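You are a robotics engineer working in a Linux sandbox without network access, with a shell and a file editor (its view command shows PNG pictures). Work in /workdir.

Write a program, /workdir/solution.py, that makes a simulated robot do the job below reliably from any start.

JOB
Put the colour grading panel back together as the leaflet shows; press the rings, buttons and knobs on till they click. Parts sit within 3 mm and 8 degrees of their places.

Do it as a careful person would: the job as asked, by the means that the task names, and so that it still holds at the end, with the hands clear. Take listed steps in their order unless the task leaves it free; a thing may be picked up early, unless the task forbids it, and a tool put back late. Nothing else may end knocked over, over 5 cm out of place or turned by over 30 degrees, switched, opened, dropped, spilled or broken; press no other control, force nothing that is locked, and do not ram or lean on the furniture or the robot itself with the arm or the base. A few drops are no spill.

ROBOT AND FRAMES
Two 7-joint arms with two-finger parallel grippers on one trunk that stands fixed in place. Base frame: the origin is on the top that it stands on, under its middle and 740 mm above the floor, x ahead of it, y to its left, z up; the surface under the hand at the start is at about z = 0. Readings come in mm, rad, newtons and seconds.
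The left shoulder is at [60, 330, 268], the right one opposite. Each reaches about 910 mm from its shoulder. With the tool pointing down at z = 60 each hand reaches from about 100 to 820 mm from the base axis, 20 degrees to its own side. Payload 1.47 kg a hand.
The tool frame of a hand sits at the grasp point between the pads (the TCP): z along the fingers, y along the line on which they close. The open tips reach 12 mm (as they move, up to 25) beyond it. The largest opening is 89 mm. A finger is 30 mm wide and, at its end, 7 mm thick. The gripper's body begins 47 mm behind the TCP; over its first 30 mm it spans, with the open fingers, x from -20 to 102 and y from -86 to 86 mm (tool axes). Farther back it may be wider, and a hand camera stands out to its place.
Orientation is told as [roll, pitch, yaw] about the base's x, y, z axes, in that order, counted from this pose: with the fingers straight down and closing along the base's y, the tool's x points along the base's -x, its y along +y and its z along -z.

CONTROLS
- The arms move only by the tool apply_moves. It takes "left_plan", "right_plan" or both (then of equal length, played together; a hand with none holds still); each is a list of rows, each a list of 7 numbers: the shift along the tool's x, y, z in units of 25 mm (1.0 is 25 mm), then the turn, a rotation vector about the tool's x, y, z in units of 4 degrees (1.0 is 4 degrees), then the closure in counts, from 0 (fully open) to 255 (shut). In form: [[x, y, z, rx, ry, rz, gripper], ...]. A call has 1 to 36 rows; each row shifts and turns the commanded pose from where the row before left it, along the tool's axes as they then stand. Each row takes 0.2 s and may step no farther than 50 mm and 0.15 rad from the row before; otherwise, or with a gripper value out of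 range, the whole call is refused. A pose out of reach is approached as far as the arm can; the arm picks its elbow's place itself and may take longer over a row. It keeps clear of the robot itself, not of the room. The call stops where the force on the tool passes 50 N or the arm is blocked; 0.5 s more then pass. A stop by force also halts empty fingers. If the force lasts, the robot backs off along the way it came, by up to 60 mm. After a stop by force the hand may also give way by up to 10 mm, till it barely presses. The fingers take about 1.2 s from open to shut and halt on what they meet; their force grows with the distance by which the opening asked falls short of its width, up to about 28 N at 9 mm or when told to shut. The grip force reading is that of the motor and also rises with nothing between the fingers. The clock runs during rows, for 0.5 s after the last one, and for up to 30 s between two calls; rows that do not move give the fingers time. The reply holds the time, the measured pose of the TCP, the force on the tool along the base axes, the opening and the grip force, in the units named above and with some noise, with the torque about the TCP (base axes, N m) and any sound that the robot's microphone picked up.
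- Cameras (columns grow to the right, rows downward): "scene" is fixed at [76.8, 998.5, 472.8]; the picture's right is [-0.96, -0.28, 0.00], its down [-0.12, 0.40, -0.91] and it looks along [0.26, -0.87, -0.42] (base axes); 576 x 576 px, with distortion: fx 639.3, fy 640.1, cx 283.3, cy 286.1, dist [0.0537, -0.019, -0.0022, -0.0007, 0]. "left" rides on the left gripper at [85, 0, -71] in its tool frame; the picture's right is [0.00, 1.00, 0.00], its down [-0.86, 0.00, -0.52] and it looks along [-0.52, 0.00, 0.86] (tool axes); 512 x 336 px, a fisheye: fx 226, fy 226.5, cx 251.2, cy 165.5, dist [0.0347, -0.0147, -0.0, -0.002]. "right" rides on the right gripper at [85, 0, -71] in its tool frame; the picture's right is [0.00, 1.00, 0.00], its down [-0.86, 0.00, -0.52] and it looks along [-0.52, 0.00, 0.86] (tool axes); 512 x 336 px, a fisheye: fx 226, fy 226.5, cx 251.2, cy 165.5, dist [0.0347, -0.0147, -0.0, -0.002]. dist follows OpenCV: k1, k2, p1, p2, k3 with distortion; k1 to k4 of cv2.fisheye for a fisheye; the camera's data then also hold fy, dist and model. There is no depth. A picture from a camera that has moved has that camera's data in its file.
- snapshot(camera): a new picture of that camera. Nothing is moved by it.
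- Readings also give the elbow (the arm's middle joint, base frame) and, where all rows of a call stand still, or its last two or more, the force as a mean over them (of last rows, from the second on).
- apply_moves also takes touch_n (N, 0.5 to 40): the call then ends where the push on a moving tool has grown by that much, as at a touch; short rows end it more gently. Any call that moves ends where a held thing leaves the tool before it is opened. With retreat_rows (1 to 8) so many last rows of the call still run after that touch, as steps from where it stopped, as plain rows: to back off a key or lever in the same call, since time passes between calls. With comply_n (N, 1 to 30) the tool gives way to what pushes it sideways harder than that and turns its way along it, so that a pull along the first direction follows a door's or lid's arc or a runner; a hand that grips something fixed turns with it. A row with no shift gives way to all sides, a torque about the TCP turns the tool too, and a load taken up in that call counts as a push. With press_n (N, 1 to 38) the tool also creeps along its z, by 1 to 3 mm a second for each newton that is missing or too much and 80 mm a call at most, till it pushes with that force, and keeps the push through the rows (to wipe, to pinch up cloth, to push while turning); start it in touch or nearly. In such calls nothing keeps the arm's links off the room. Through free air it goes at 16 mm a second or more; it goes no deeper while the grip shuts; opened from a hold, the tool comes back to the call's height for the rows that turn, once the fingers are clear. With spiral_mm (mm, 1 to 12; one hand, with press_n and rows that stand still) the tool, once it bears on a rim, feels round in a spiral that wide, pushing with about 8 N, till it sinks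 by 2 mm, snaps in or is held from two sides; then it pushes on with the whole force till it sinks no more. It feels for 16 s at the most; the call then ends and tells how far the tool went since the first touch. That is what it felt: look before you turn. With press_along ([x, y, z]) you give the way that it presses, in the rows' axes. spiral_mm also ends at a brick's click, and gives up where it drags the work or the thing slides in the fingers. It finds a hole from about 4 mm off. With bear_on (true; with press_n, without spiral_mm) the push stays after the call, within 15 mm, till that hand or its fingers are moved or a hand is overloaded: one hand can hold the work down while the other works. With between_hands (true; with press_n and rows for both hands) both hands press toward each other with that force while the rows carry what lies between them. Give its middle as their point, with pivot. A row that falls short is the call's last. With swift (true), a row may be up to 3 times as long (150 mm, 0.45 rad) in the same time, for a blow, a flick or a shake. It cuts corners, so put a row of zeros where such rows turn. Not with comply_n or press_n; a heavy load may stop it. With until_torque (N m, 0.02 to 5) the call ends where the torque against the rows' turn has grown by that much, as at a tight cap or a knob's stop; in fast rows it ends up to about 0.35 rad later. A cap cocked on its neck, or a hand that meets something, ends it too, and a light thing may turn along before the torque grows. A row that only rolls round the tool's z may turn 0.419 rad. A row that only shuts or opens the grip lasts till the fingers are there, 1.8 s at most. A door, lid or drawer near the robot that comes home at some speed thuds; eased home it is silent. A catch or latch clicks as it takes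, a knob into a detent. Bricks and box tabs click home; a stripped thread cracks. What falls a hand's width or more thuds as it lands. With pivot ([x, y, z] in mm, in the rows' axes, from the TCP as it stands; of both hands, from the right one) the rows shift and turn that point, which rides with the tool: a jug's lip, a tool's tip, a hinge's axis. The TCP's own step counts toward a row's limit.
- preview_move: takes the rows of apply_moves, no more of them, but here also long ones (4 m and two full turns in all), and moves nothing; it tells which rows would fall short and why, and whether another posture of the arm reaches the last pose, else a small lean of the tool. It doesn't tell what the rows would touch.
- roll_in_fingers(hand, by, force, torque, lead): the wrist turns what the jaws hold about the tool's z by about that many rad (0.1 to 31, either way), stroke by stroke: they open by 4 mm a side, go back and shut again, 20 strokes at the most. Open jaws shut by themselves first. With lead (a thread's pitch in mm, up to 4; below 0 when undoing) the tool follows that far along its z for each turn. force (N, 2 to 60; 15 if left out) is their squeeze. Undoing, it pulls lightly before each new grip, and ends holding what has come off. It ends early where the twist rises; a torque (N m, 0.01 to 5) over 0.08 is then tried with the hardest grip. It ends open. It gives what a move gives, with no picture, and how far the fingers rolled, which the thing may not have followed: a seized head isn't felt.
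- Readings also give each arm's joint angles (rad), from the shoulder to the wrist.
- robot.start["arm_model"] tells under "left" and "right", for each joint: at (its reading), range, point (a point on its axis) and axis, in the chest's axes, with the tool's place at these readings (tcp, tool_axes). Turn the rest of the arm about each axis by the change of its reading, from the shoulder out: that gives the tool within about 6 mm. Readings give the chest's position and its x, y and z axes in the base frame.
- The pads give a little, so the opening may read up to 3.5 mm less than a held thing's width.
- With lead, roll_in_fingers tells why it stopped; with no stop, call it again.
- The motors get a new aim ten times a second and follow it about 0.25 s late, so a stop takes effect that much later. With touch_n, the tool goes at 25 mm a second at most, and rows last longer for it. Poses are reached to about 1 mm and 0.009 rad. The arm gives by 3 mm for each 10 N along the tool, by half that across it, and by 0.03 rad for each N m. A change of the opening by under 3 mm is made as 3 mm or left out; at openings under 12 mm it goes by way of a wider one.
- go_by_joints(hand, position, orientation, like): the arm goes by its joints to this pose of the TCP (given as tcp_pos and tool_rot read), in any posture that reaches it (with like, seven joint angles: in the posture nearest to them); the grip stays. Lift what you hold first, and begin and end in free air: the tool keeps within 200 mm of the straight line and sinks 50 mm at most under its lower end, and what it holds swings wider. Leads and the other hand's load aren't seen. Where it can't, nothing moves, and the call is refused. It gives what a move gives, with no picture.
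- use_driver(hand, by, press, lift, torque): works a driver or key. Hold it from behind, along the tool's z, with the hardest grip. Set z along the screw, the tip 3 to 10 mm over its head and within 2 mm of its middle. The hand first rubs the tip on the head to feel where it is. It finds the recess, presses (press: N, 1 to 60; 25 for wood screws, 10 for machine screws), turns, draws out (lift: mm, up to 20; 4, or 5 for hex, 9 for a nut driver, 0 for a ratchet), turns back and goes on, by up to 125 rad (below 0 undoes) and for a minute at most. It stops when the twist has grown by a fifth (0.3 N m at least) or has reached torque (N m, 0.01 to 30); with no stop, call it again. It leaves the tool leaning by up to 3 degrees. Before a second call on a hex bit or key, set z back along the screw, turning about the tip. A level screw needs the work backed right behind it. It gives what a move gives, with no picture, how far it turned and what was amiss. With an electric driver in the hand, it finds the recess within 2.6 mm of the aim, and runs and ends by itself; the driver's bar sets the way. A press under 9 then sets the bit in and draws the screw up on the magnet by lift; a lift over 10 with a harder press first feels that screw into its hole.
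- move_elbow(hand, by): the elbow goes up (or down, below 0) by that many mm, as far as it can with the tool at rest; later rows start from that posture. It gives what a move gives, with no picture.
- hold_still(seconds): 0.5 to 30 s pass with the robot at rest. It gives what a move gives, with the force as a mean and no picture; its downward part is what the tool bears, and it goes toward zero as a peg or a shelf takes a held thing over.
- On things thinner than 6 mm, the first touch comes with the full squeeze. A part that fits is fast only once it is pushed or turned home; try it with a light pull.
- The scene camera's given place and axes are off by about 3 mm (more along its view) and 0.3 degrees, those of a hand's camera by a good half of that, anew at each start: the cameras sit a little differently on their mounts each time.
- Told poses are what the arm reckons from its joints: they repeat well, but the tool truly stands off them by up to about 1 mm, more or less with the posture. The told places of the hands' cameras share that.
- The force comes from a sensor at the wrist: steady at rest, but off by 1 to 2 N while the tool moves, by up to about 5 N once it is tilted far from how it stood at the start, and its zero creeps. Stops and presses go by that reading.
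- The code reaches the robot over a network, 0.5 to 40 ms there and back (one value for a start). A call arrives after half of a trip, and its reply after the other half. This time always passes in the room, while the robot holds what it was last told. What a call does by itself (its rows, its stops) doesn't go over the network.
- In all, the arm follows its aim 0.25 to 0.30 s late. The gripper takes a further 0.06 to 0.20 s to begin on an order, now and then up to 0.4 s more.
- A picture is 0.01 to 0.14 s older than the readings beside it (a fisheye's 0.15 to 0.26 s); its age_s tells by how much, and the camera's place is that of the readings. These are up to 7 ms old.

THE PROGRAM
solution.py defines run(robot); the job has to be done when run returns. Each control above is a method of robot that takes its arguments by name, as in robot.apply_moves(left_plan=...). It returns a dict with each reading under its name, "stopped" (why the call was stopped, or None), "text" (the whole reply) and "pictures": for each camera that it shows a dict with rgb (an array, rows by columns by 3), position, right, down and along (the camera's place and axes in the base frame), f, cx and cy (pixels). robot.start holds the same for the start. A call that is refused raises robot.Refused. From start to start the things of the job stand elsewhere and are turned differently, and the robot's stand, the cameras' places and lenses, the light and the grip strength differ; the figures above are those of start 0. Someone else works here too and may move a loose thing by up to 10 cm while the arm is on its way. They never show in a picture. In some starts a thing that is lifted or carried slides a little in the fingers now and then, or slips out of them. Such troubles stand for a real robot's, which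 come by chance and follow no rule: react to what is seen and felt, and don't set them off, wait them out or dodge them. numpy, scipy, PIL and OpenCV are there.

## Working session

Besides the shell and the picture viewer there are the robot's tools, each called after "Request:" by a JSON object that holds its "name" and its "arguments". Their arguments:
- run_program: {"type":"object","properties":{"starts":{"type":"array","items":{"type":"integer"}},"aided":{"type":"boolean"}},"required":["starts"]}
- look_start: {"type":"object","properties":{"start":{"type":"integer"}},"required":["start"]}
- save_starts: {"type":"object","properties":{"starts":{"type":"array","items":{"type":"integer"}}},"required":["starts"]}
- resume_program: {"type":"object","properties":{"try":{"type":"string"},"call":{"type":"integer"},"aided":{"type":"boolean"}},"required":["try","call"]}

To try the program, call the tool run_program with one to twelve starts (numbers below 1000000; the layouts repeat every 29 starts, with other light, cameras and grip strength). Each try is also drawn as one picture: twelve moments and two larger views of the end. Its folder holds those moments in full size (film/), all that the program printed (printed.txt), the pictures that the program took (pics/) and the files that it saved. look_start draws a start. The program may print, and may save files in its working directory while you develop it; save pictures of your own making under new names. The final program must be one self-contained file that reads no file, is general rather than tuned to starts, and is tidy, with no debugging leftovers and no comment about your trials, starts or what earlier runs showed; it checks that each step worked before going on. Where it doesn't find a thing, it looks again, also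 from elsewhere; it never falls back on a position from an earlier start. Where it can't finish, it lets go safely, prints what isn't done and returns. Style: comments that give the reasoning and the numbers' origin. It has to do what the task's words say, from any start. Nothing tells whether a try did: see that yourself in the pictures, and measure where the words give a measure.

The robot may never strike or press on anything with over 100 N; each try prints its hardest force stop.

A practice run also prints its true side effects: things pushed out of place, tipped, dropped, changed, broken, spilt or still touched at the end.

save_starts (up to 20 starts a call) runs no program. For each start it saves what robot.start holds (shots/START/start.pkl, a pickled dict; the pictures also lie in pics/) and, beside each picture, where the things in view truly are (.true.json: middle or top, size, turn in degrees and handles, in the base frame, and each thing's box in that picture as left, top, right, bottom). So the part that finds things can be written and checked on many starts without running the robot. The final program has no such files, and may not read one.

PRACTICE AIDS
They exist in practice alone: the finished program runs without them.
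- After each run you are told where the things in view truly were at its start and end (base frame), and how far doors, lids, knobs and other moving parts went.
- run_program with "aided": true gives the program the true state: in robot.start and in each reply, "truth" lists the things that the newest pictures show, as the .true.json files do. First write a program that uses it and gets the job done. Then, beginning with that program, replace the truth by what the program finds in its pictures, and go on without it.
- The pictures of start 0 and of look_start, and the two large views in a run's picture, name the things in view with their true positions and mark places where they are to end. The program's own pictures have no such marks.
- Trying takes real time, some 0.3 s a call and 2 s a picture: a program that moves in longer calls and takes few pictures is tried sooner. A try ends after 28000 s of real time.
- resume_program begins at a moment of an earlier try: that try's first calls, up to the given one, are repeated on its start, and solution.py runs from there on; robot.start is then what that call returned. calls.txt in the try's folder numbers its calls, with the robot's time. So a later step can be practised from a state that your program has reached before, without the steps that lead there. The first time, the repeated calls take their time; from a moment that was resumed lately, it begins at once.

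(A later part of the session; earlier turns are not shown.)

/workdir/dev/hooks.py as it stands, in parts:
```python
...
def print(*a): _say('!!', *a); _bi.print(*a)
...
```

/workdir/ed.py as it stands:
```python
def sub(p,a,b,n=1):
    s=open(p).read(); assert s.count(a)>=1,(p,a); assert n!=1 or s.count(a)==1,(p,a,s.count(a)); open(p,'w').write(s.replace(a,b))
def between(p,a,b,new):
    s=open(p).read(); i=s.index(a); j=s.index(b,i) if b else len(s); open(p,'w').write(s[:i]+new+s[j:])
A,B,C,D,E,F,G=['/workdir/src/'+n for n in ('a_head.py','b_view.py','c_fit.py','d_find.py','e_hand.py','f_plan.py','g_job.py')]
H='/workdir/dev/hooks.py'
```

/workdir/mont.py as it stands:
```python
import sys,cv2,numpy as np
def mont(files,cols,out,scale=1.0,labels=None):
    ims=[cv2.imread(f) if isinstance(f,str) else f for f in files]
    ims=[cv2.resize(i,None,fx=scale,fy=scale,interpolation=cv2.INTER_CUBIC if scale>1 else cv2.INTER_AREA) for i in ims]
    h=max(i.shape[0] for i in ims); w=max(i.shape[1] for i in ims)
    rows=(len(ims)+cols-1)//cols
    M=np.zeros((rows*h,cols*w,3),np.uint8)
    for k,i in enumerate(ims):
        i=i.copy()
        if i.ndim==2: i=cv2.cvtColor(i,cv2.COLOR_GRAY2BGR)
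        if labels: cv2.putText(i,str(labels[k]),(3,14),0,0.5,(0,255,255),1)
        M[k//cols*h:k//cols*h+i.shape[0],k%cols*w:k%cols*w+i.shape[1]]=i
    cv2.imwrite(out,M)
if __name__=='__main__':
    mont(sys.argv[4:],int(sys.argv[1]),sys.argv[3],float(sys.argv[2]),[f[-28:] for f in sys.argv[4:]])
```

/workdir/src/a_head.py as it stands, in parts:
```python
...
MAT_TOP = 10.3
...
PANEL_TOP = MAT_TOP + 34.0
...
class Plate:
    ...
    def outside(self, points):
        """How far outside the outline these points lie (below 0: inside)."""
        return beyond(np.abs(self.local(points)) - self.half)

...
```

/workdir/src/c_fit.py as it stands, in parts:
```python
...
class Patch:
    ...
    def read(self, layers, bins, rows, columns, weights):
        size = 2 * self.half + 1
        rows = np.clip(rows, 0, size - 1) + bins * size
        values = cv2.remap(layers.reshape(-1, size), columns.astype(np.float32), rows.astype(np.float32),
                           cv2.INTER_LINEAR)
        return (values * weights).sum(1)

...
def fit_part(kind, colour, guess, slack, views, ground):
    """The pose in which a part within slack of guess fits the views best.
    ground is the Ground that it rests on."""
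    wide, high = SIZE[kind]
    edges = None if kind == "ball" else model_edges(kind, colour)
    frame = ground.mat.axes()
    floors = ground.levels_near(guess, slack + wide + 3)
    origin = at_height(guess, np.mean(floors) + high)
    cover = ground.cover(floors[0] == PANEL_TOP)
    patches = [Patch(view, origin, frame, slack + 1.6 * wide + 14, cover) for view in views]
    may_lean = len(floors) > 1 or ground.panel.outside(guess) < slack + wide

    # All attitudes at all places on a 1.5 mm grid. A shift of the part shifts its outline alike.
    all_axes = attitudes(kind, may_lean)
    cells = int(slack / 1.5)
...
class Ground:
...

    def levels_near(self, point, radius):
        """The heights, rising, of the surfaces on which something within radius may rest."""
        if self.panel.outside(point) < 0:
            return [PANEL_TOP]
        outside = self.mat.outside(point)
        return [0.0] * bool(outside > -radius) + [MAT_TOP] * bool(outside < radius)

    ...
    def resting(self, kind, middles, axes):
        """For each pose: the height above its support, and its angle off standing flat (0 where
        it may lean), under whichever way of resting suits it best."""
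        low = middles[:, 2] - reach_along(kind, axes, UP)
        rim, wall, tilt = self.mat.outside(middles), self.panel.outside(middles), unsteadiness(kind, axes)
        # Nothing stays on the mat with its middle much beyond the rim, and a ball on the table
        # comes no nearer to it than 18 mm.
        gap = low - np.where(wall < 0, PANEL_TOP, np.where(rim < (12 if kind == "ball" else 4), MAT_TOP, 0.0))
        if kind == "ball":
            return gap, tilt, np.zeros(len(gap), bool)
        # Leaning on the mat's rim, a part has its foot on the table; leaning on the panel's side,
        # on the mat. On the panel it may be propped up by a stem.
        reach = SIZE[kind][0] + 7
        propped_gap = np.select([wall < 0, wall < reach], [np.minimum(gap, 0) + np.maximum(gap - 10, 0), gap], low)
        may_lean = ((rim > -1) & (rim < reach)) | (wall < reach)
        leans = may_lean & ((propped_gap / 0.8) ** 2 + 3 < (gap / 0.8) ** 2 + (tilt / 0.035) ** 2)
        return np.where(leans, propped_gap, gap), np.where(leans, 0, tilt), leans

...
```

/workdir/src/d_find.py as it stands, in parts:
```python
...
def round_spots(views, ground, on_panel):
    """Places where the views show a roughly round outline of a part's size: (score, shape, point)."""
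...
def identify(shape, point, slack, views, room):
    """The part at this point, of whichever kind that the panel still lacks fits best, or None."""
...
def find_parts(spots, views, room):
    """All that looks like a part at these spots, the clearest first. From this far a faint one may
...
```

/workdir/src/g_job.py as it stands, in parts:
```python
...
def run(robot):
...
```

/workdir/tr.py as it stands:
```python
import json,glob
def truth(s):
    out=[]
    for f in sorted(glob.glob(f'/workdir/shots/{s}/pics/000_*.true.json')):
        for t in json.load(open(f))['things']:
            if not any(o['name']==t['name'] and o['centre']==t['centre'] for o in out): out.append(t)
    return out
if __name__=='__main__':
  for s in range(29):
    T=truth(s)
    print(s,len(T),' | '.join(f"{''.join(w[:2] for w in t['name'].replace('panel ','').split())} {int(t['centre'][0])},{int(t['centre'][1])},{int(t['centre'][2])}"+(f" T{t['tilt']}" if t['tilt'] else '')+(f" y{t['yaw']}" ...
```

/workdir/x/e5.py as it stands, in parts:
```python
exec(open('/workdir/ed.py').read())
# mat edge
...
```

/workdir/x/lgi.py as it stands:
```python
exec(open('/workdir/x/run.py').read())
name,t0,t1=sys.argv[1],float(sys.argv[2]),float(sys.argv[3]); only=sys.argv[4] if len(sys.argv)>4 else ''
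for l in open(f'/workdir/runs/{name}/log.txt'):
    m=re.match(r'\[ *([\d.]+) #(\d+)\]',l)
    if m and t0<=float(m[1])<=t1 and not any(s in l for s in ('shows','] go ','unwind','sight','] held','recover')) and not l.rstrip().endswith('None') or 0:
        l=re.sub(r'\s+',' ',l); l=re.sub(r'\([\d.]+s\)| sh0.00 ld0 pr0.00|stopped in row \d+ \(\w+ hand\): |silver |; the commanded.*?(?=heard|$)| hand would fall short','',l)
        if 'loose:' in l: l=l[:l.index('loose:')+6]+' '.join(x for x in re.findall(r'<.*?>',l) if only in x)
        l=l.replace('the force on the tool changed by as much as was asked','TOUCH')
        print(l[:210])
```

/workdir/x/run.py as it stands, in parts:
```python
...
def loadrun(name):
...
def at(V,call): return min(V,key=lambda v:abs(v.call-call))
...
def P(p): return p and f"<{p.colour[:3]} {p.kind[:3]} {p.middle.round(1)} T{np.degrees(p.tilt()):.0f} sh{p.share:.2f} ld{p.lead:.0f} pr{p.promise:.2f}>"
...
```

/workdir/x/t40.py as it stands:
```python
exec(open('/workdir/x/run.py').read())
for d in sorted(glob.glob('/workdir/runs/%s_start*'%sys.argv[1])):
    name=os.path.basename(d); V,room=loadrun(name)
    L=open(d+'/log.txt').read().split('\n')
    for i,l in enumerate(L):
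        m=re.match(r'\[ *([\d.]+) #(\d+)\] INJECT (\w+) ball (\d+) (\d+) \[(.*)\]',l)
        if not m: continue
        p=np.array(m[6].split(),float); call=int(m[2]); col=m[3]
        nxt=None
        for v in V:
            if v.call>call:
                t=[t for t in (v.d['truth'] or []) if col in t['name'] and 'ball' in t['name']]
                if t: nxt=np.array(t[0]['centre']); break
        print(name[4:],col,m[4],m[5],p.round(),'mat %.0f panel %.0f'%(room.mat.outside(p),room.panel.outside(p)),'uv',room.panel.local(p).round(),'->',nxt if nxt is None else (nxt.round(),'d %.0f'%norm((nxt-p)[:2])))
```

```bash
cd /workdir; python3 x/t40.py 029 | sed 's/array//g; s/start//; s/  */ /g' | awk '{print}' | cut -c1-120 | grep -E "d ([0-9]{3,})|^(49|15|53) "; python3 x/lgi.py 029_start3 60 520 ball | sed 's/pr[-0-9.]*//g; s/00000000000[0-9]*//g; s/<seat.*> -> <grasp//; s/examine.*-> /ex /; s/ w4[0-9.]* o5.*//' | cut -c1-150 | head -50
```

```text
15 orange 8 48 [359. 368. 99.] mat -169 panel -7 uv [-168. 19.] -> (([-554., 601., -718.]), 'd 942')
15 white 5 40 [465. 360. 90.] mat -64 panel 25 uv [-160. 125.] -> (([451., 395., 32.]), 'd 38')
15 white 14 37 [451. 236. 99.] mat -79 panel 11 uv [-36. 111.] -> (([462., 269., 32.]), 'd 35')
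15 teal 16 34 [403. 367. 102.] mat -127 panel -8 uv [-167. 63.] -> (([427., 397., 32.]), 'd 39')
15 teal 6 25 [426. 288. 109.] mat -104 panel -14 uv [-89. 86.] -> (([549., 289., 22.]), 'd 123')
49 orange 4 46 [212. 111. 90.] mat -23 panel 28 uv [-160. -128.] -> (([169., 351., 22.]), 'd 244')
49 orange 49 55 [ 296. -163. 106.] mat -106 panel -56 uv [113. -44.] -> (([-847., -77., -718.]), 'd 1146')
49 white 8 40 [469. 85. 90.] mat -61 panel 29 uv [-134. 129.] -> (([465., 120., 32.]), 'd 35')
49 white 3 36 [471. 58. 79.] mat -58 panel 31 uv [-107. 131.] -> (([468., 100., 32.]), 'd 43')
49 teal 7 33 [258. 239. 78.] mat -68 panel 113 uv [-288. -82.] -> (([312., 208., 32.]), 'd 62')
49 teal 14 25 [352. 85. 106.] mat -162 panel -41 uv [-134. 12.] -> (([357., 95., 66.]), 'd 11')
53 orange 8 39 [153. 156. 70.] mat 37 panel 87 uv [ -56. -187.] -> (([161., 192., 22.]), 'd 37')
53 orange 30 34 [293. -14. 94.] mat -104 panel -53 uv [114. -47.] -> (([ 83., -36., 22.]), 'd 212')
53 white 11 40 [468. 212. 89.] mat -62 panel 28 uv [-111. 128.] -> (([468., 235., 32.]), 'd 23')
53 white 21 32 [350. 85. 105.] mat -161 panel -90 uv [16. 10.] -> (([-18., 163., 22.]), 'd 377')
53 teal 15 34 [408. 274. 98.] mat -121 panel -2 uv [-173. 69.] -> (([424., 315., 32.]), 'd 44')
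53 teal 5 26 [319. 350. 78.] mat -130 panel 75 uv [-250. -20.] -> (([354., 352., 33.]), 'd 35')
68 white 8 35 [364. 361. 110.] mat -165 panel -17 uv [158. 65.] -> (([424., 683., 22.]), 'd 328')
[ 71.2 #45] loose:<white ball [443.6 346.4 32.3] T0 sh0.54 ld100 > <teal ball [357.4 435.9 32.3] T0 sh0.44 ld91 > <orange ball [ 62.6 234. 22. ] T0 sh
[ 71.2 #45] mat [360. 100.6] panel [402.6 90.2] 100.9 leaf [557. 133.] stands [[444.0, 346.0, 32.0], [357.0, 436.0, 32.0], [276.0, 345.0, 25.0]] ['t',
[ 87.9 #48] ex <teal ball [359.7 434.9 32.3] T0 sh0.56 ld121 >  
[ 96.4 #55] pick left <teal ball [359.7 434.9 32.3] T0 sh0.56 ld121 >  <[359.7 434.9 51.4] y121 l0>
[ 104.1 #58] INJECT teal ball 24 59 [314.2 194.3 110.8] 
[ 106.8 #59] !! teal ball: the teal ball has slipped out of the fingers 
[ 115.1 #63] loose:<teal ball [317.5 237. 66.3] T0 sh0.54 ld106 > <white ball [445.3 347.3 32.3] T0 sh0.42 ld32 > <orange ball [ 64.5 233. 22. ] T0 sh
[ 115.1 #63] hunt <seat teal ball -114> [314.6 194.7 110.5] -> None  
[ 124.2 #69] ex <teal ball [317.6 236.4 66.3] T0 sh0.55 ld196 >  
[ 134.3 #76] pick left <teal ball [317.6 236.4 66.3] T0 sh0.55 ld196 >  <[317.6 236.4 85.4] y-152 l0>
[ 137.7 #78] INJECT teal ball 7 40 [296.1 136.6 106.8] 
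[ 140.7 #79] !! teal ball: the teal ball has slipped out of the fingers 
[ 148.9 #85] loose:<white ball [445.3 347.3 32.3] T0 sh0.42 ld32 > <orange ball [ 59.5 235.1 22. ] T0 sh0.27 ld18 > <teal ball [282.9 166.4 32.3] T0 s
[ 148.9 #85] hunt <seat teal ball -114> [297. 134.9 107.2] -> None  
[ 158.6 #88] ex <teal ball [284.1 158. 32.3] T0 sh0.21 ld24 >  
[ 158.6 #88] TRUE teal trackball [290.0, 161.0, 66.0] T 78 
[ 158.6 #88] !! teal ball: the left hand finds no way there 
[ 197.0 #97] !! teal ball: the teal ball is no longer where it was 
[ 199.8 #100] call right {} [193.4, 160.3, 165.5] F [-0.1, -0.1, 0.4] w 88.9 None right hand out of reach, apoached as far as the arm can: row 2 (row 
[ 206.1 #105] loose:<white ball [445.3 347.3 32.3] T0 sh0.42 ld32 > <orange ball [ 59.5 235.1 22. ] T0 sh0.27 ld18 > <teal ball [286.2 159.8 32.3] T0 
[ 206.1 #105] hunt <seat teal ball -114> [284.1 158. 32.3] -> None  
[ 222.4 #109] ex <teal ball [287.7 157.1 32.3] T0 sh0.21 ld23 >  
[ 222.4 #109] TRUE teal trackball [290.0, 161.0, 66.0] T 78 
[ 222.4 #109] !! teal ball: the right hand finds no way there 
[ 264.4 #118] !! teal ball: the teal ball is no longer where it was 
[ 275.4 #126] loose:<white ball [445.3 347.3 32.3] T0 sh0.42 ld32 > <orange ball [ 59.5 235.1 22. ] T0 sh0.27 ld18 > <teal ball [285.4 160.5 32.3] T0 
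[ 275.4 #126] hunt <seat teal ball -114> [287.7 157.1 32.3] -> None  
[ 286.8 #132] !! teal ball: the teal ball is no longer where it was 
[ 296.0 #138] loose:<white ball [445.3 347.3 32.3] T0 sh0.42 ld32 > <orange ball [ 59.5 235.1 22. ] T0 sh0.27 ld18 > <teal ball [285.1 161.5 32.3] T0 
[ 296.0 #138] hunt <seat teal ball -114> [285.4 160.5 32.3] -> None  
[ 308.6 #144] !! teal ball: the teal ball is no longer where it was 
[ 319.7 #152] loose:<white ball [445.3 347.3 32.3] T0 sh0.42 ld32 > <orange ball [ 59.5 235.1 22. ] T0 sh0.27 ld18 > <teal ball [285.9 161.1 32.3] T0 
[ 319.7 #152] hunt <seat teal ball -114> [285.1 161.5 32.3] -> None  
[ 328.6 #155] ex <teal ball [283.7 161.3 32.3] T0 sh0.23 ld27 >  
[ 328.6 #155] TRUE teal trackball [290.0, 161.0, 66.0] T 78 
[ 328.6 #155] !! teal ball: the left hand finds no way there 
[ 363.9 #161] ex <white ball [444.4 345.5 32.3] T0 sh0.56 ld122 >  
[ 371.7 #168] pick left <white ball [444.4 345.5 32.3] T0 sh0.56 ld122 >  <[444.4 345.5 51.4] y-167 l0>
[ 378.9 #171] INJECT white ball 24 35 [490.3 134.7 102.7] 
[ 381.6 #172] !! white ball: the white ball has slipped out of the fingers 
[ 391.2 #178] loose:<orange ball [ 59.5 235.1 22. ] T0 sh0.27 ld18 > <white ball [514.7 157. 32.3] T0 sh0.44 ld61 > <teal ball [291.1 161.8 66.3] T0 s
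[ 391.2 #178] hunt <seat white ball 0> [490.3 134.6 102.5] -> None  
[ 412.0 #181] ex <white ball [515. 156.8 32.3] T0 sh0.46 ld86 >  
[ 420.4 #188] pick left <white ball [515. 156.8 32.3] T0 sh0.46 ld86 >  <[516.5 157.2 52. ] y-167 l10>
[ 423.1 #190] INJECT white ball 4 30 [538.6 105.2 105.3] 
[ 425.8 #191] !! white ball: the white ball has slipped out of the fingers 
[ 434.9 #197] loose:<orange ball [ 59.5 235.1 22. ] T0 sh0.27 ld18 > <teal ball [291.1 161.8 66.3] T0 sh0.27 ld21 > <teal ball [241.4 165.1 32.3] T0 s
[ 434.9 #197] hunt <seat white ball 0> [538.5 104.7 105.2] -> None  
[ 458.1 #200] ex <white ball [520.7 143. 32.3] T0 sh0.46 ld91 >  
[ 466.2 #207] pick left <white ball [520.7 143. 32.3] T0 sh0.46 ld91 >  <[517.5 142.2 51.2] y-166 l10>
```

```bash
cd /workdir && cat > /tmp/e.py <<'EOF'
exec(open('/workdir/ed.py').read())
sub(C, '''    def levels_near(self, point, radius):
        """The heights, rising, of the surfaces on which something within radius may rest."""
        if self.panel.outside(point) < 0:
''', '''    def on_panel(self, kind, middles):
        """A ball below the panel stays 22 mm from its side, so a nearer one lies on its edge."""
        return self.panel.outside(middles) < (10 if kind == "ball" else 0)

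    def levels_near(self, kind, point, radius):
        """The heights, rising, of the surfaces on which a part within radius may rest."""
        if self.on_panel(kind, point):
''')
sub(C, 'ground.levels_near(guess,', 'ground.levels_near(kind, guess,')
sub(C, '''        gap = low - np.where(wall < 0, PANEL_TOP, np.where(rim < (12 if kind == "ball" else 4), MAT_TOP, 0.0))
''', '''        gap = low - np.select([self.on_panel(kind, middles), rim < (12 if kind == "ball" else 4)], [PANEL_TOP, MAT_TOP])
''')
EOF
python3 /tmp/e.py; grep -n levels_near src/*.py x/*.py | head; cat > x/t43.py <<'EOF'
exec(open('/workdir/x/run.py').read())
V,room=loadrun('029_start3')
for c in (85,88,105,109,126,138,178,197):
    v=at(V,c); sp=round_spots([v],room,False)+round_spots([v],room,True)
    print(c,[P(p) for p in find_parts([s for s in sp if s[1]=='ball'],[v],room) if p.colour=='teal'])
print(P(identify('ball',np.array([284,158,32.]),12,[at(V,88)],room)),P(identify('ball',np.array([291,161,66.]),12,[at(V,88)],room)))
EOF
python3 x/t43.py; cat src/b_view.py
```

```text
src/c_fit.py:220:    floors = ground.levels_near(kind, guess, slack + wide + 3)
src/c_fit.py:285:    def levels_near(self, kind, point, radius):
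85 ['<tea bal [289.3 161.3  66.3] T0 sh0.56 ld115 pr0.89>']
88 ['<tea bal [289.9 160.3  66.3] T0 sh0.54 ld84 pr0.86>']
105 ['<tea bal [289.8 161.2  66.3] T0 sh0.56 ld108 pr0.88>']
109 ['<tea bal [291.2 160.8  66.3] T0 sh0.50 ld69 pr0.78>']
126 ['<tea bal [289.7 161.   66.3] T0 sh0.55 ld119 pr0.88>']
138 ['<tea bal [289.4 161.4  66.3] T0 sh0.54 ld118 pr0.88>']
178 ['<tea bal [291.1 161.8  66.3] T0 sh0.27 ld21 pr0.63>', '<tea bal [241.4 165.1  32.3] T0 sh0.13 ld7 pr0.37>']
197 []
<tea bal [289.9 160.3  66.3] T0 sh0.54 ld85 pr0.00> <tea bal [289.9 160.3  66.3] T0 sh0.54 ld85 pr0.00>
# ---------------------------------------------------------------- pictures
class Camera:
    """What is learnt about a hand's camera during the run; all its pictures share it."""

    def __init__(self):
        self.mount = np.zeros(6)               # shift and turn off its told place, in its own axes
        self.gains = np.ones(3, np.float32)    # takes out its colour cast

    def balance(self, views):
        """The table is grey, and it is the largest bright thing in sight."""
        points = Chart(10.0, 0.0).points
        colours = []
        for view in views:
            seen_colours, seen = view.sample(points)
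            colours.append(seen_colours[seen & (view.steepness(points) > 0.55)])
        colours = np.vstack(colours)
        least = colours.min(1)
        table = np.median(colours[(least > np.percentile(least, 70)) & (least <= np.percentile(least, 95))], 0)
        self.gains *= table.mean() / table


class View:
    """One picture of a hand's fisheye camera, with the tool's pose at that moment."""

    def __init__(self, picture, tcp, tool, opening, camera):
        self.rgb = np.asarray(picture["rgb"]).astype(np.float32)
        self.tcp, self.tool, self.opening, self.camera = tcp, tool, opening, camera
        self.told = np.array(picture["position"], float)
        u, _, vt = np.linalg.svd(np.array([picture["right"], picture["down"], picture["along"]], float))
        self.told_axes = u @ vt
        self.focal = np.array([picture["f"], picture.get("fy", picture["f"])], float)
        self.centre = np.array([picture["cx"], picture["cy"]], float)
        self.dist = np.asarray(picture.get("dist", np.zeros(4)), float)[:4]
        self.clear = self._clear_pixels()

    @property
    def eye(self):
        return self.told + self.camera.mount[:3] @ self.told_axes

    def project(self, points):
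        q = (points - self.eye) @ (self.told_axes.T @ turn(self.camera.mount[3:]))
        radius = np.hypot(q[..., 0], q[..., 1]) + 1e-9
        angle = np.minimum(np.arctan2(radius, q[..., 2]), 1.5)
        bent = angle * np.polyval(np.r_[self.dist[::-1], 1], angle ** 2)
        return q[..., :2] * (bent / radius)[..., None] * self.focal + self.centre

    def paint_out(self, mask, points):
        """Blanks the outline of these points in a mask of the picture's size."""
        cv2.fillConvexPoly(mask, cv2.convexHull(np.rint(self.project(points)).astype(np.int32)), 0)

    def _clear_pixels(self):
        """1 where the picture shows the room, not the lens's rim or the gripper."""
        rows, columns = np.indices(self.rgb.shape[:2])
        mask = (np.hypot(columns - self.centre[0], rows - self.centre[1]) < 1.08 * self.focal[0]).astype(np.uint8)
        for low, high in finger_boxes(self.opening) + [([-20, -55, -65], [21, 55, -46])]:
            self.paint_out(mask, self.tcp + corners(low, high) @ self.tool.T)
        mask[[0, -1]] = 0
        return mask

    def sample(self, points, mask=None):
        """The colours seen at a grid of points, and which of them are in clear sight."""
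        px = self.project(points).astype(np.float32)
        seen = cv2.remap(self.clear if mask is None else mask, px[..., 0], px[..., 1], cv2.INTER_NEAREST)
        colours = cv2.remap(self.rgb, px[..., 0], px[..., 1], cv2.INTER_CUBIC, borderMode=cv2.BORDER_REPLICATE)
        return np.clip(colours, 0, 255) * self.camera.gains, seen > 0

    def steepness(self, points):
        """The cosine of the angle between the line of sight and the vertical."""
        return unit(self.eye - points)[..., 2]

    def sharpness(self, points):
        """Pixels per mm on a level surface at these points."""
        return self.focal[0] * self.steepness(points) / norm(self.eye - points)


def grid(origin, first, second, rows, columns):
    return origin + np.arange(rows)[:, None, None] * first + np.arange(columns)[None, :, None] * second


class Chart:
    """The table within the arms' reach, as seen from above: rows run along x, columns along y."""
    LOW = np.array([-60.0, -780.0])
    HIGH = np.array([720.0, 780.0])

    def __init__(self, step, z):
        self.step = step
        rows, columns = ((self.HIGH - self.LOW) / step).astype(int)
        self.points = grid(at_height(self.LOW, z), level(0) * step, level(np.pi / 2) * step, rows, columns)

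    def mosaic(self, views):
        """Each spot from the view that shows it best."""
        image = np.zeros(self.points.shape, np.float32)
        best = np.zeros(self.points.shape[:2])
        for view in views:
            colours, seen = view.sample(self.points)
            quality = view.sharpness(self.points) * seen
            better = quality > np.maximum(best, 0.15)
            image[better], best[better] = colours[better], quality[better]
        return image, best > 0


def hue_and_saturation(rgb):
    hsv = cv2.cvtColor(np.asarray(rgb, np.float32).reshape(-1, 1, 3), cv2.COLOR_RGB2HSV).reshape(np.shape(rgb))
    return hsv[..., 0], hsv[..., 1]


def warmth(rgb):
    """Log of red over blue: about 0.5 on the brown mat and its rim, about 0 on anything grey."""
    return np.log((rgb[..., 0] + 8) / (rgb[..., 2] + 8))


# ---------------------------------------------------------------- the mat
def find_mat(views):
    """The mat's place, or None. It tells how high a part lies and where a finger has room."""
    chart = Chart(8.0, MAT_TOP)
    image, seen = chart.mosaic(views)
    lit = seen & (image.mean(-1) > 0.4 * np.percentile(image.mean(-1)[seen], 80))
    brown = (np.clip(warmth(image) / 0.1 - 2, -1, 1) * lit).astype(np.float32)
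    cells = (np.moveaxis(np.indices((125, 125)), 0, -1) - 62) * chart.step
    found = []
    for yaw in np.radians(np.arange(-90, 90, 3)):
        outside = Plate(np.zeros(2), yaw, MAT_HALF, MAT_TOP).outside(cells)
        outline = -np.sign(outside) * (np.abs(outside) < 40)
        score = cv2.filter2D(brown, -1, (outline / np.abs(outline).sum()).astype(np.float32),
                             borderType=cv2.BORDER_CONSTANT)
        best = np.unravel_index(score.argmax(), score.shape)
        found.append((score[best], Plate(chart.points[best][:2], yaw, MAT_HALF, MAT_TOP)))
    score, mat = max(found, key=lambda f: f[0])
    if score < 0.4:
        return None
    for span in (25, 8):
        mat = fit_mat_edges(mat, views, span)
    return mat


def fit_mat_edges(mat, views, span):
    """Fits the outline to where brown turns grey; the bright table bleeds 1.5 mm into the pale rim.
    Only views from over the mat count for an edge: from outside, its side would be taken for its top."""
    offsets = np.arange(-span, span + 0.1, 0.5)
    found = []
    for axis, sign in itertools.product((0, 1), (-1, 1)):
        outward, along = np.eye(2)[axis] * sign, np.eye(2)[1 - axis]
        stations = np.arange(20 - mat.half[1 - axis], mat.half[1 - axis] - 19, 15)
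        points = mat.place(stations[:, None, None] * along + (mat.half[axis] + offsets)[:, None] * outward)
        for view in views:
            if mat.local(view.eye) @ outward > mat.half[axis] + 5:
                continue
            colours, seen = view.sample(points)
            profile = cv2.GaussianBlur(colours[..., 0] - colours[..., 2], (9, 1), 2)
            fall = (profile[:, :-4] - profile[:, 4:]) / (colours.mean(-1).min(1, keepdims=True) + 8)
            for i, j in enumerate(fall.argmax(1)):
                if seen[i].all() and fall[i, j] > 0.08 and view.sharpness(points[i, j]) > 0.4:
                    found.append((*points[i, j + 2, :2], *outward))
    if len(found) < 10:
        return mat
    found = np.array(found)

    def gaps(x):
        local = Plate(x[:2], x[2], mat.half, mat.top).local(found[:, :2])
        return np.r_[(local * found[:, 2:]).sum(1) - np.abs(found[:, 2:]) @ mat.half + 1.5, (x[:2] - mat.middle) / 50]

    x = least_squares(gaps, np.r_[mat.middle, mat.yaw], loss="soft_l1", f_scale=0.7, x_scale=[1, 1, 0.003]).x
    return Plate(x[:2], x[2], mat.half, mat.top)


# ---------------------------------------------------------------- the panel
def rough_panels(views):
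    """Likely places of the panel, the best first: a dark rectangle with a pattern of white ink."""
    chart = Chart(3.0, PANEL_TOP)
    image, seen = chart.mosaic(views)
    grey = image.mean(-1)
    dark = seen & (warmth(image) < 0.15) & (hue_and_saturation(image)[1] < 0.4) & (grey < 150)
    body = cv2.morphologyEx(dark.astype(np.uint8), cv2.MORPH_CLOSE, np.ones((5, 5), np.uint8))
    smooth = cv2.medianBlur(grey.astype(np.uint8), 9).astype(np.float32)
    ink = np.clip((grey - smooth) / (smooth + 10) * 2, 0, 1) * body
    ink = cv2.GaussianBlur(ink.astype(np.float32), (0, 0), 1.0)
    body = body.astype(np.float32)
    reach = 72
    cells = (np.moveaxis(np.indices((2 * reach + 1,) * 2), 0, -1) - reach) * chart.step
    found = []
    for yaw in np.radians(np.arange(0, 360, 3)):
        model = Plate(np.zeros(2), yaw, PANEL_HALF, PANEL_TOP)
        outside, uv = model.outside(cells), model.local(cells)
        inside, border = outside < -4, (outside > 6) & (outside < 20)
        printed = np.zeros(inside.shape, bool)
        for u, v, long, high in LABELS:
            printed |= (np.abs(uv[..., 0] - u) < long) & (np.abs(uv[..., 1] - v) < high + 1)
        shape = inside / inside.sum() - 0.5 * border / border.sum()
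        pattern = printed / printed.sum() - inside / inside.sum()
        score = (cv2.filter2D(body, -1, shape.astype(np.float32), borderType=cv2.BORDER_CONSTANT)
                 + 3 * cv2.filter2D(ink, -1, pattern.astype(np.float32), borderType=cv2.BORDER_CONSTANT))
        best = np.unravel_index(score.argmax(), score.shape)
        found.append((score[best], Plate(chart.points[best][:2], yaw, PANEL_HALF, PANEL_TOP)))
    return [panel for _, panel in sorted(found, key=lambda f: -f[0])[:6]]


def read_labels(view, panel, slack, cover=()):
    """The labels seen within slack of where they should be: rows of (index, column, row).
    cover holds the parts that may stand in the way."""
    mask = view.clear.copy()
    for part in cover:
        view.paint_out(mask, hull_points(part))
    step, axes, found = 0.4, panel.axes(), []
    for index, (u, v, long, high) in enumerate(LABELS):
        middle = panel.place((u, v))
        if view.steepness(middle) < 0.62 or view.sharpness(middle) < 0.55:
            continue
        box = np.rint(np.array([high + 2.2, long + 2.5]) / step).astype(int)
        half = box + int(slack / step)
        points = grid(middle - step * (half[0] * axes[:, 1] + half[1] * axes[:, 0]),
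                      step * axes[:, 1], step * axes[:, 0], *(2 * half + 1))
        colours, seen = view.sample(points, mask)
        if seen.mean() < 0.7:
            continue
        grey = colours.mean(-1)
        ground = np.percentile(grey[seen], 30)
        ink = np.clip(grey / (ground + 1) - 1, 0, 3) * seen
        band = cv2.blur(ink, (int(2 * long / step) | 1, int(2 * high / step) | 1), borderType=cv2.BORDER_CONSTANT)
        inner = band[box[0]:-box[0], box[1]:-box[1]]
        row, column = np.unravel_index(inner.argmax(), inner.shape)
        window = np.s_[row:row + 2 * box[0] + 1, column:column + 2 * box[1] + 1]
        if inner.max() < 0.25 or not seen[window].all():
            continue
        weight = np.clip(ink[window] / np.percentile(ink[window], 98) - 0.2, 0, 1)
        weight /= weight.sum()
        spot = np.tensordot(weight, points[window], 2)
        spread = np.sqrt(np.tensordot(weight, ((points[window] - spot) @ axes[:, :2]) ** 2, 2))
        # Ink spread evenly over a length 2a has a standard deviation of 0.58 a.
        if abs(spread[0] / (0.58 * long) - 1) < 0.14 and spread[1] < 0.58 * high + 0.8:
            found.append((index, *view.project(spot)))
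    return np.array(found).reshape(-1, 3)


def fit_panel(panel, sightings, camera):
    """Fits the panel's place to labels read in several views: (view, rows of read_labels).
    If the views' camera is given, its mount is fitted too. Returns the panel and how many labels
    agree with it."""
    start = np.r_[panel.middle, panel.yaw, 0.0]
    # Loose ties keep what the labels leave open. A tool stands off its reading by about 1 mm, and a
    # camera off its told place by 2 mm (more along its view) and 0.003 rad; a label by 0.3 pixels.
    spreads = np.array([30, 30, 0.1, 0.7])
    if camera:
        start, spreads = np.r_[start, camera.mount], np.r_[spreads, 2, 2, 3, [0.003] * 3]

    def misses(x):
        model = Plate(x[:2], x[2], PANEL_HALF, PANEL_TOP + x[3])
        if camera:
            camera.mount = x[4:].copy()
        out = []
        for view, rows in sightings:
            places = model.place(LABELS[rows[:, 0].astype(int), :2])
            out.append(((view.project(places) - rows[:, 1:]) * view.steepness(places)[:, None] ** 2).ravel())
        return np.concatenate(out + [0.3 * np.r_[x[:3] - start[:3], x[3:]] / spreads])

    x = least_squares(misses, start, loss="soft_l1", f_scale=0.4, x_scale=spreads.clip(0, 2)).x
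    agreed = int((norm(misses(x)[:-len(x)].reshape(-1, 2)) < 1.5).sum())
    return Plate(x[:2], x[2], PANEL_HALF, PANEL_TOP), agreed


def settle_panel(panel, views, slacks, cover=(), camera=None):
    agreed = 0
    for slack in slacks:
        sightings = [(view, read_labels(view, panel, slack, cover)) for view in views]
        if sum(len(rows) for _, rows in sightings) < 2:
            return panel, 0
        panel, agreed = fit_panel(panel, sightings, camera)
    return panel, agreed


def find_panel(views, cover=()):
    """The panel's place, or None."""
    fits = [settle_panel(panel, views, (6, 3), cover) for panel in rough_panels(views)]
    panel, agreed = max(fits, key=lambda fit: fit[1])
    return panel if agreed >= 6 else None


# ---------------------------------------------------------------- the leaflet
@dataclass
class Leaflet:
    """It stands behind the mat and leans back. On it, a runs to the right and h up its face."""
    foot: np.ndarray
    yaw: float
    LEAN, HALF_WIDTH, LENGTH = 0.515, 212.0, 320.0
    # Its picture "from above": the panel's middle (a, h) and the scale.
    PLAN, SCALE = np.array([128.3, 72.0]), 0.393

    def axes(self):
        """Columns: a, h, and the normal that points behind it."""
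        return turn(UP * self.yaw) @ turn([0, self.LEAN, 0]) @ np.array([[0, 0, 1], [-1, 0, 0], [0, 1, 0.0]])

    def place(self, ah):
        return at_height(self.foot, 0.0) + np.asarray(ah) @ self.axes()[:, :2].T

    def inside(self, points):
        """How deep these points lie in the leaflet and its stand (below 0: clear of them)."""
        a, h, behind = np.moveaxis((points - at_height(self.foot, 0.0)) @ self.axes(), -1, 0)
        return np.minimum(np.minimum(behind, self.HALF_WIDTH - np.abs(a)), self.LENGTH * np.cos(self.LEAN) - points[..., 2])

    def outlines(self):
        """Its face in tiles, since the fisheye bends long edges."""
        return [self.place(corners([a, h], [a + 53, h + 78]))
                for a in np.arange(-4, 4) * 53 for h in 10 + np.arange(4) * 78]


def leaflet_print():
    """The bottom row of the leaflet's pictures, a cell to a mm from (a, h) = (-205, 20): 1 is paper."""
    sheet = np.ones((106, 410), np.float32)
    for shade, outline in ((0.45, [(-183, 88), (-104, 73), (-116, 35), (-195, 50)]),
                           (0.0, [(-73, 117), (46, 94), (29, 38), (-92, 62)]),
                           (0.0, [(61, 34), (196, 34), (196, 110), (61, 110)])):
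        cv2.fillConvexPoly(sheet, np.array(outline) + (205, -20), shade)
    for kind, seats in SEATS.items():
        for seat in seats:
            spot = np.rint(Leaflet.PLAN + np.array(seat) * Leaflet.SCALE + (205, -20)).astype(int)
            cv2.circle(sheet, spot, round(SIZE[kind][0] * Leaflet.SCALE), 0.6, -1)
    return sheet


def find_leaflet(views, mat):
    """The leaflet's place, or None: where its print agrees best with the views."""
    sheet = leaflet_print()

    def agreement(x, step):
        cells = np.moveaxis(np.indices(sheet.shape)[::-1], 0, -1)[step // 2::step, step // 2::step] + (-205, 20)
        wanted = cv2.GaussianBlur(sheet, (0, 0), step / 2)[step // 2::step, step // 2::step]
        points, total = Leaflet(x[:2], x[2]).place(cells), 0.0
        for view in views:
            colours, seen = view.sample(points)
            if seen.sum() > 20:
                grey, model = (v[seen] - v[seen].mean() for v in (colours.mean(-1), wanted))
                fit = grey @ model / (norm(grey) * norm(model) + 1e-6)
                total += (fit - 0.3) * (seen * view.sharpness(points)).mean()
        return total

    views = sorted(views, key=lambda v: -v.sample(Leaflet(mat.place((MAT_HALF[0] + 35, 0))[:2], mat.yaw).place(
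        grid(np.array([-200.0, 30]), np.array([0, 20.0]), np.array([40.0, 0]), 5, 11)))[1].sum())[:4]
    x = max((np.r_[mat.place((MAT_HALF[0] + back, side))[:2], mat.yaw]
             for back in range(0, 121, 12) for side in range(-150, 151, 15)), key=lambda x: agreement(x, 10))
    for mm, step in [(8, 6), (4, 4), (4, 4), (2, 3), (2, 3), (1, 2), (0.5, 2)]:
        x = max((x + np.array(d) * [mm, mm, mm / 300] for d in itertools.product((-1, 0, 1), repeat=3)),
                key=lambda x: agreement(x, step))
    return Leaflet(x[:2], x[2]) if agreement(x, 2) > 0.08 else None


def read_leaflet(views, leaflet):
    """The colour that the picture "from above" shows at each seat, kind by kind, or None if
    these views don't tell it clearly."""
    plan = {}
    for kind, seats in SEATS.items():
        dots = grid(np.full(2, -0.6), np.array([0.3, 0]), np.array([0, 0.3]), 5, 5).reshape(-1, 2) * SIZE[kind][0]
        points = leaflet.place(leaflet.PLAN + (np.array(seats)[:, None] + dots) * leaflet.SCALE)
        colours, seen = map(np.hstack, zip(*(view.sample(points) for view in views)))
        if seen.sum(1).min() < len(dots):
            return None
        hue, saturation = hue_and_saturation((colours * seen[..., None]).sum(1) / seen.sum(1)[:, None])

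        def agreement(order):
            return sum(saturation[i] * np.cos(np.radians(hue[i] - HUES[c])) for i, c in enumerate(order) if c in HUES)

        best, *others = sorted(set(itertools.permutations(KIT[kind])), key=agreement, reverse=True)
        if others and agreement(best) - agreement(others[0]) < 0.05:
            return None
        plan[kind] = list(best)
    return plan
```

```bash
cd /workdir; ls; cat build.sh; wc -l src/*.py; awk 'length>120 {print FILENAME": "FNR": "length}' src/*.py
```

```text
__pycache__
build.sh
dev
ed.py
lg.sh
mont.py
pics
runs
shots
solution.py
src
start0
tr.py
v
x
#!/bin/bash
cd /workdir; cat src/[a-z]_*.py > solution.py
if [ "$1" = dev ]; then cat dev/hooks.py >> solution.py; shift; for f in "$@"; do cat $f >> solution.py; done; fi
python3 -m py_compile solution.py && wc -l solution.py
   260 src/a_head.py
   366 src/b_view.py
   339 src/c_fit.py
   206 src/d_find.py
   203 src/e_hand.py
   301 src/f_plan.py
   593 src/g_job.py
  2268 total
src/b_view.py: 297: 124
src/c_fit.py: 88: 122
src/d_find.py: 60: 121
src/f_plan.py: 68: 123
src/f_plan.py: 238: 128
src/f_plan.py: 251: 121
src/g_job.py: 92: 121
src/g_job.py: 159: 125
src/g_job.py: 320: 123
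src/g_job.py: 336: 122
```

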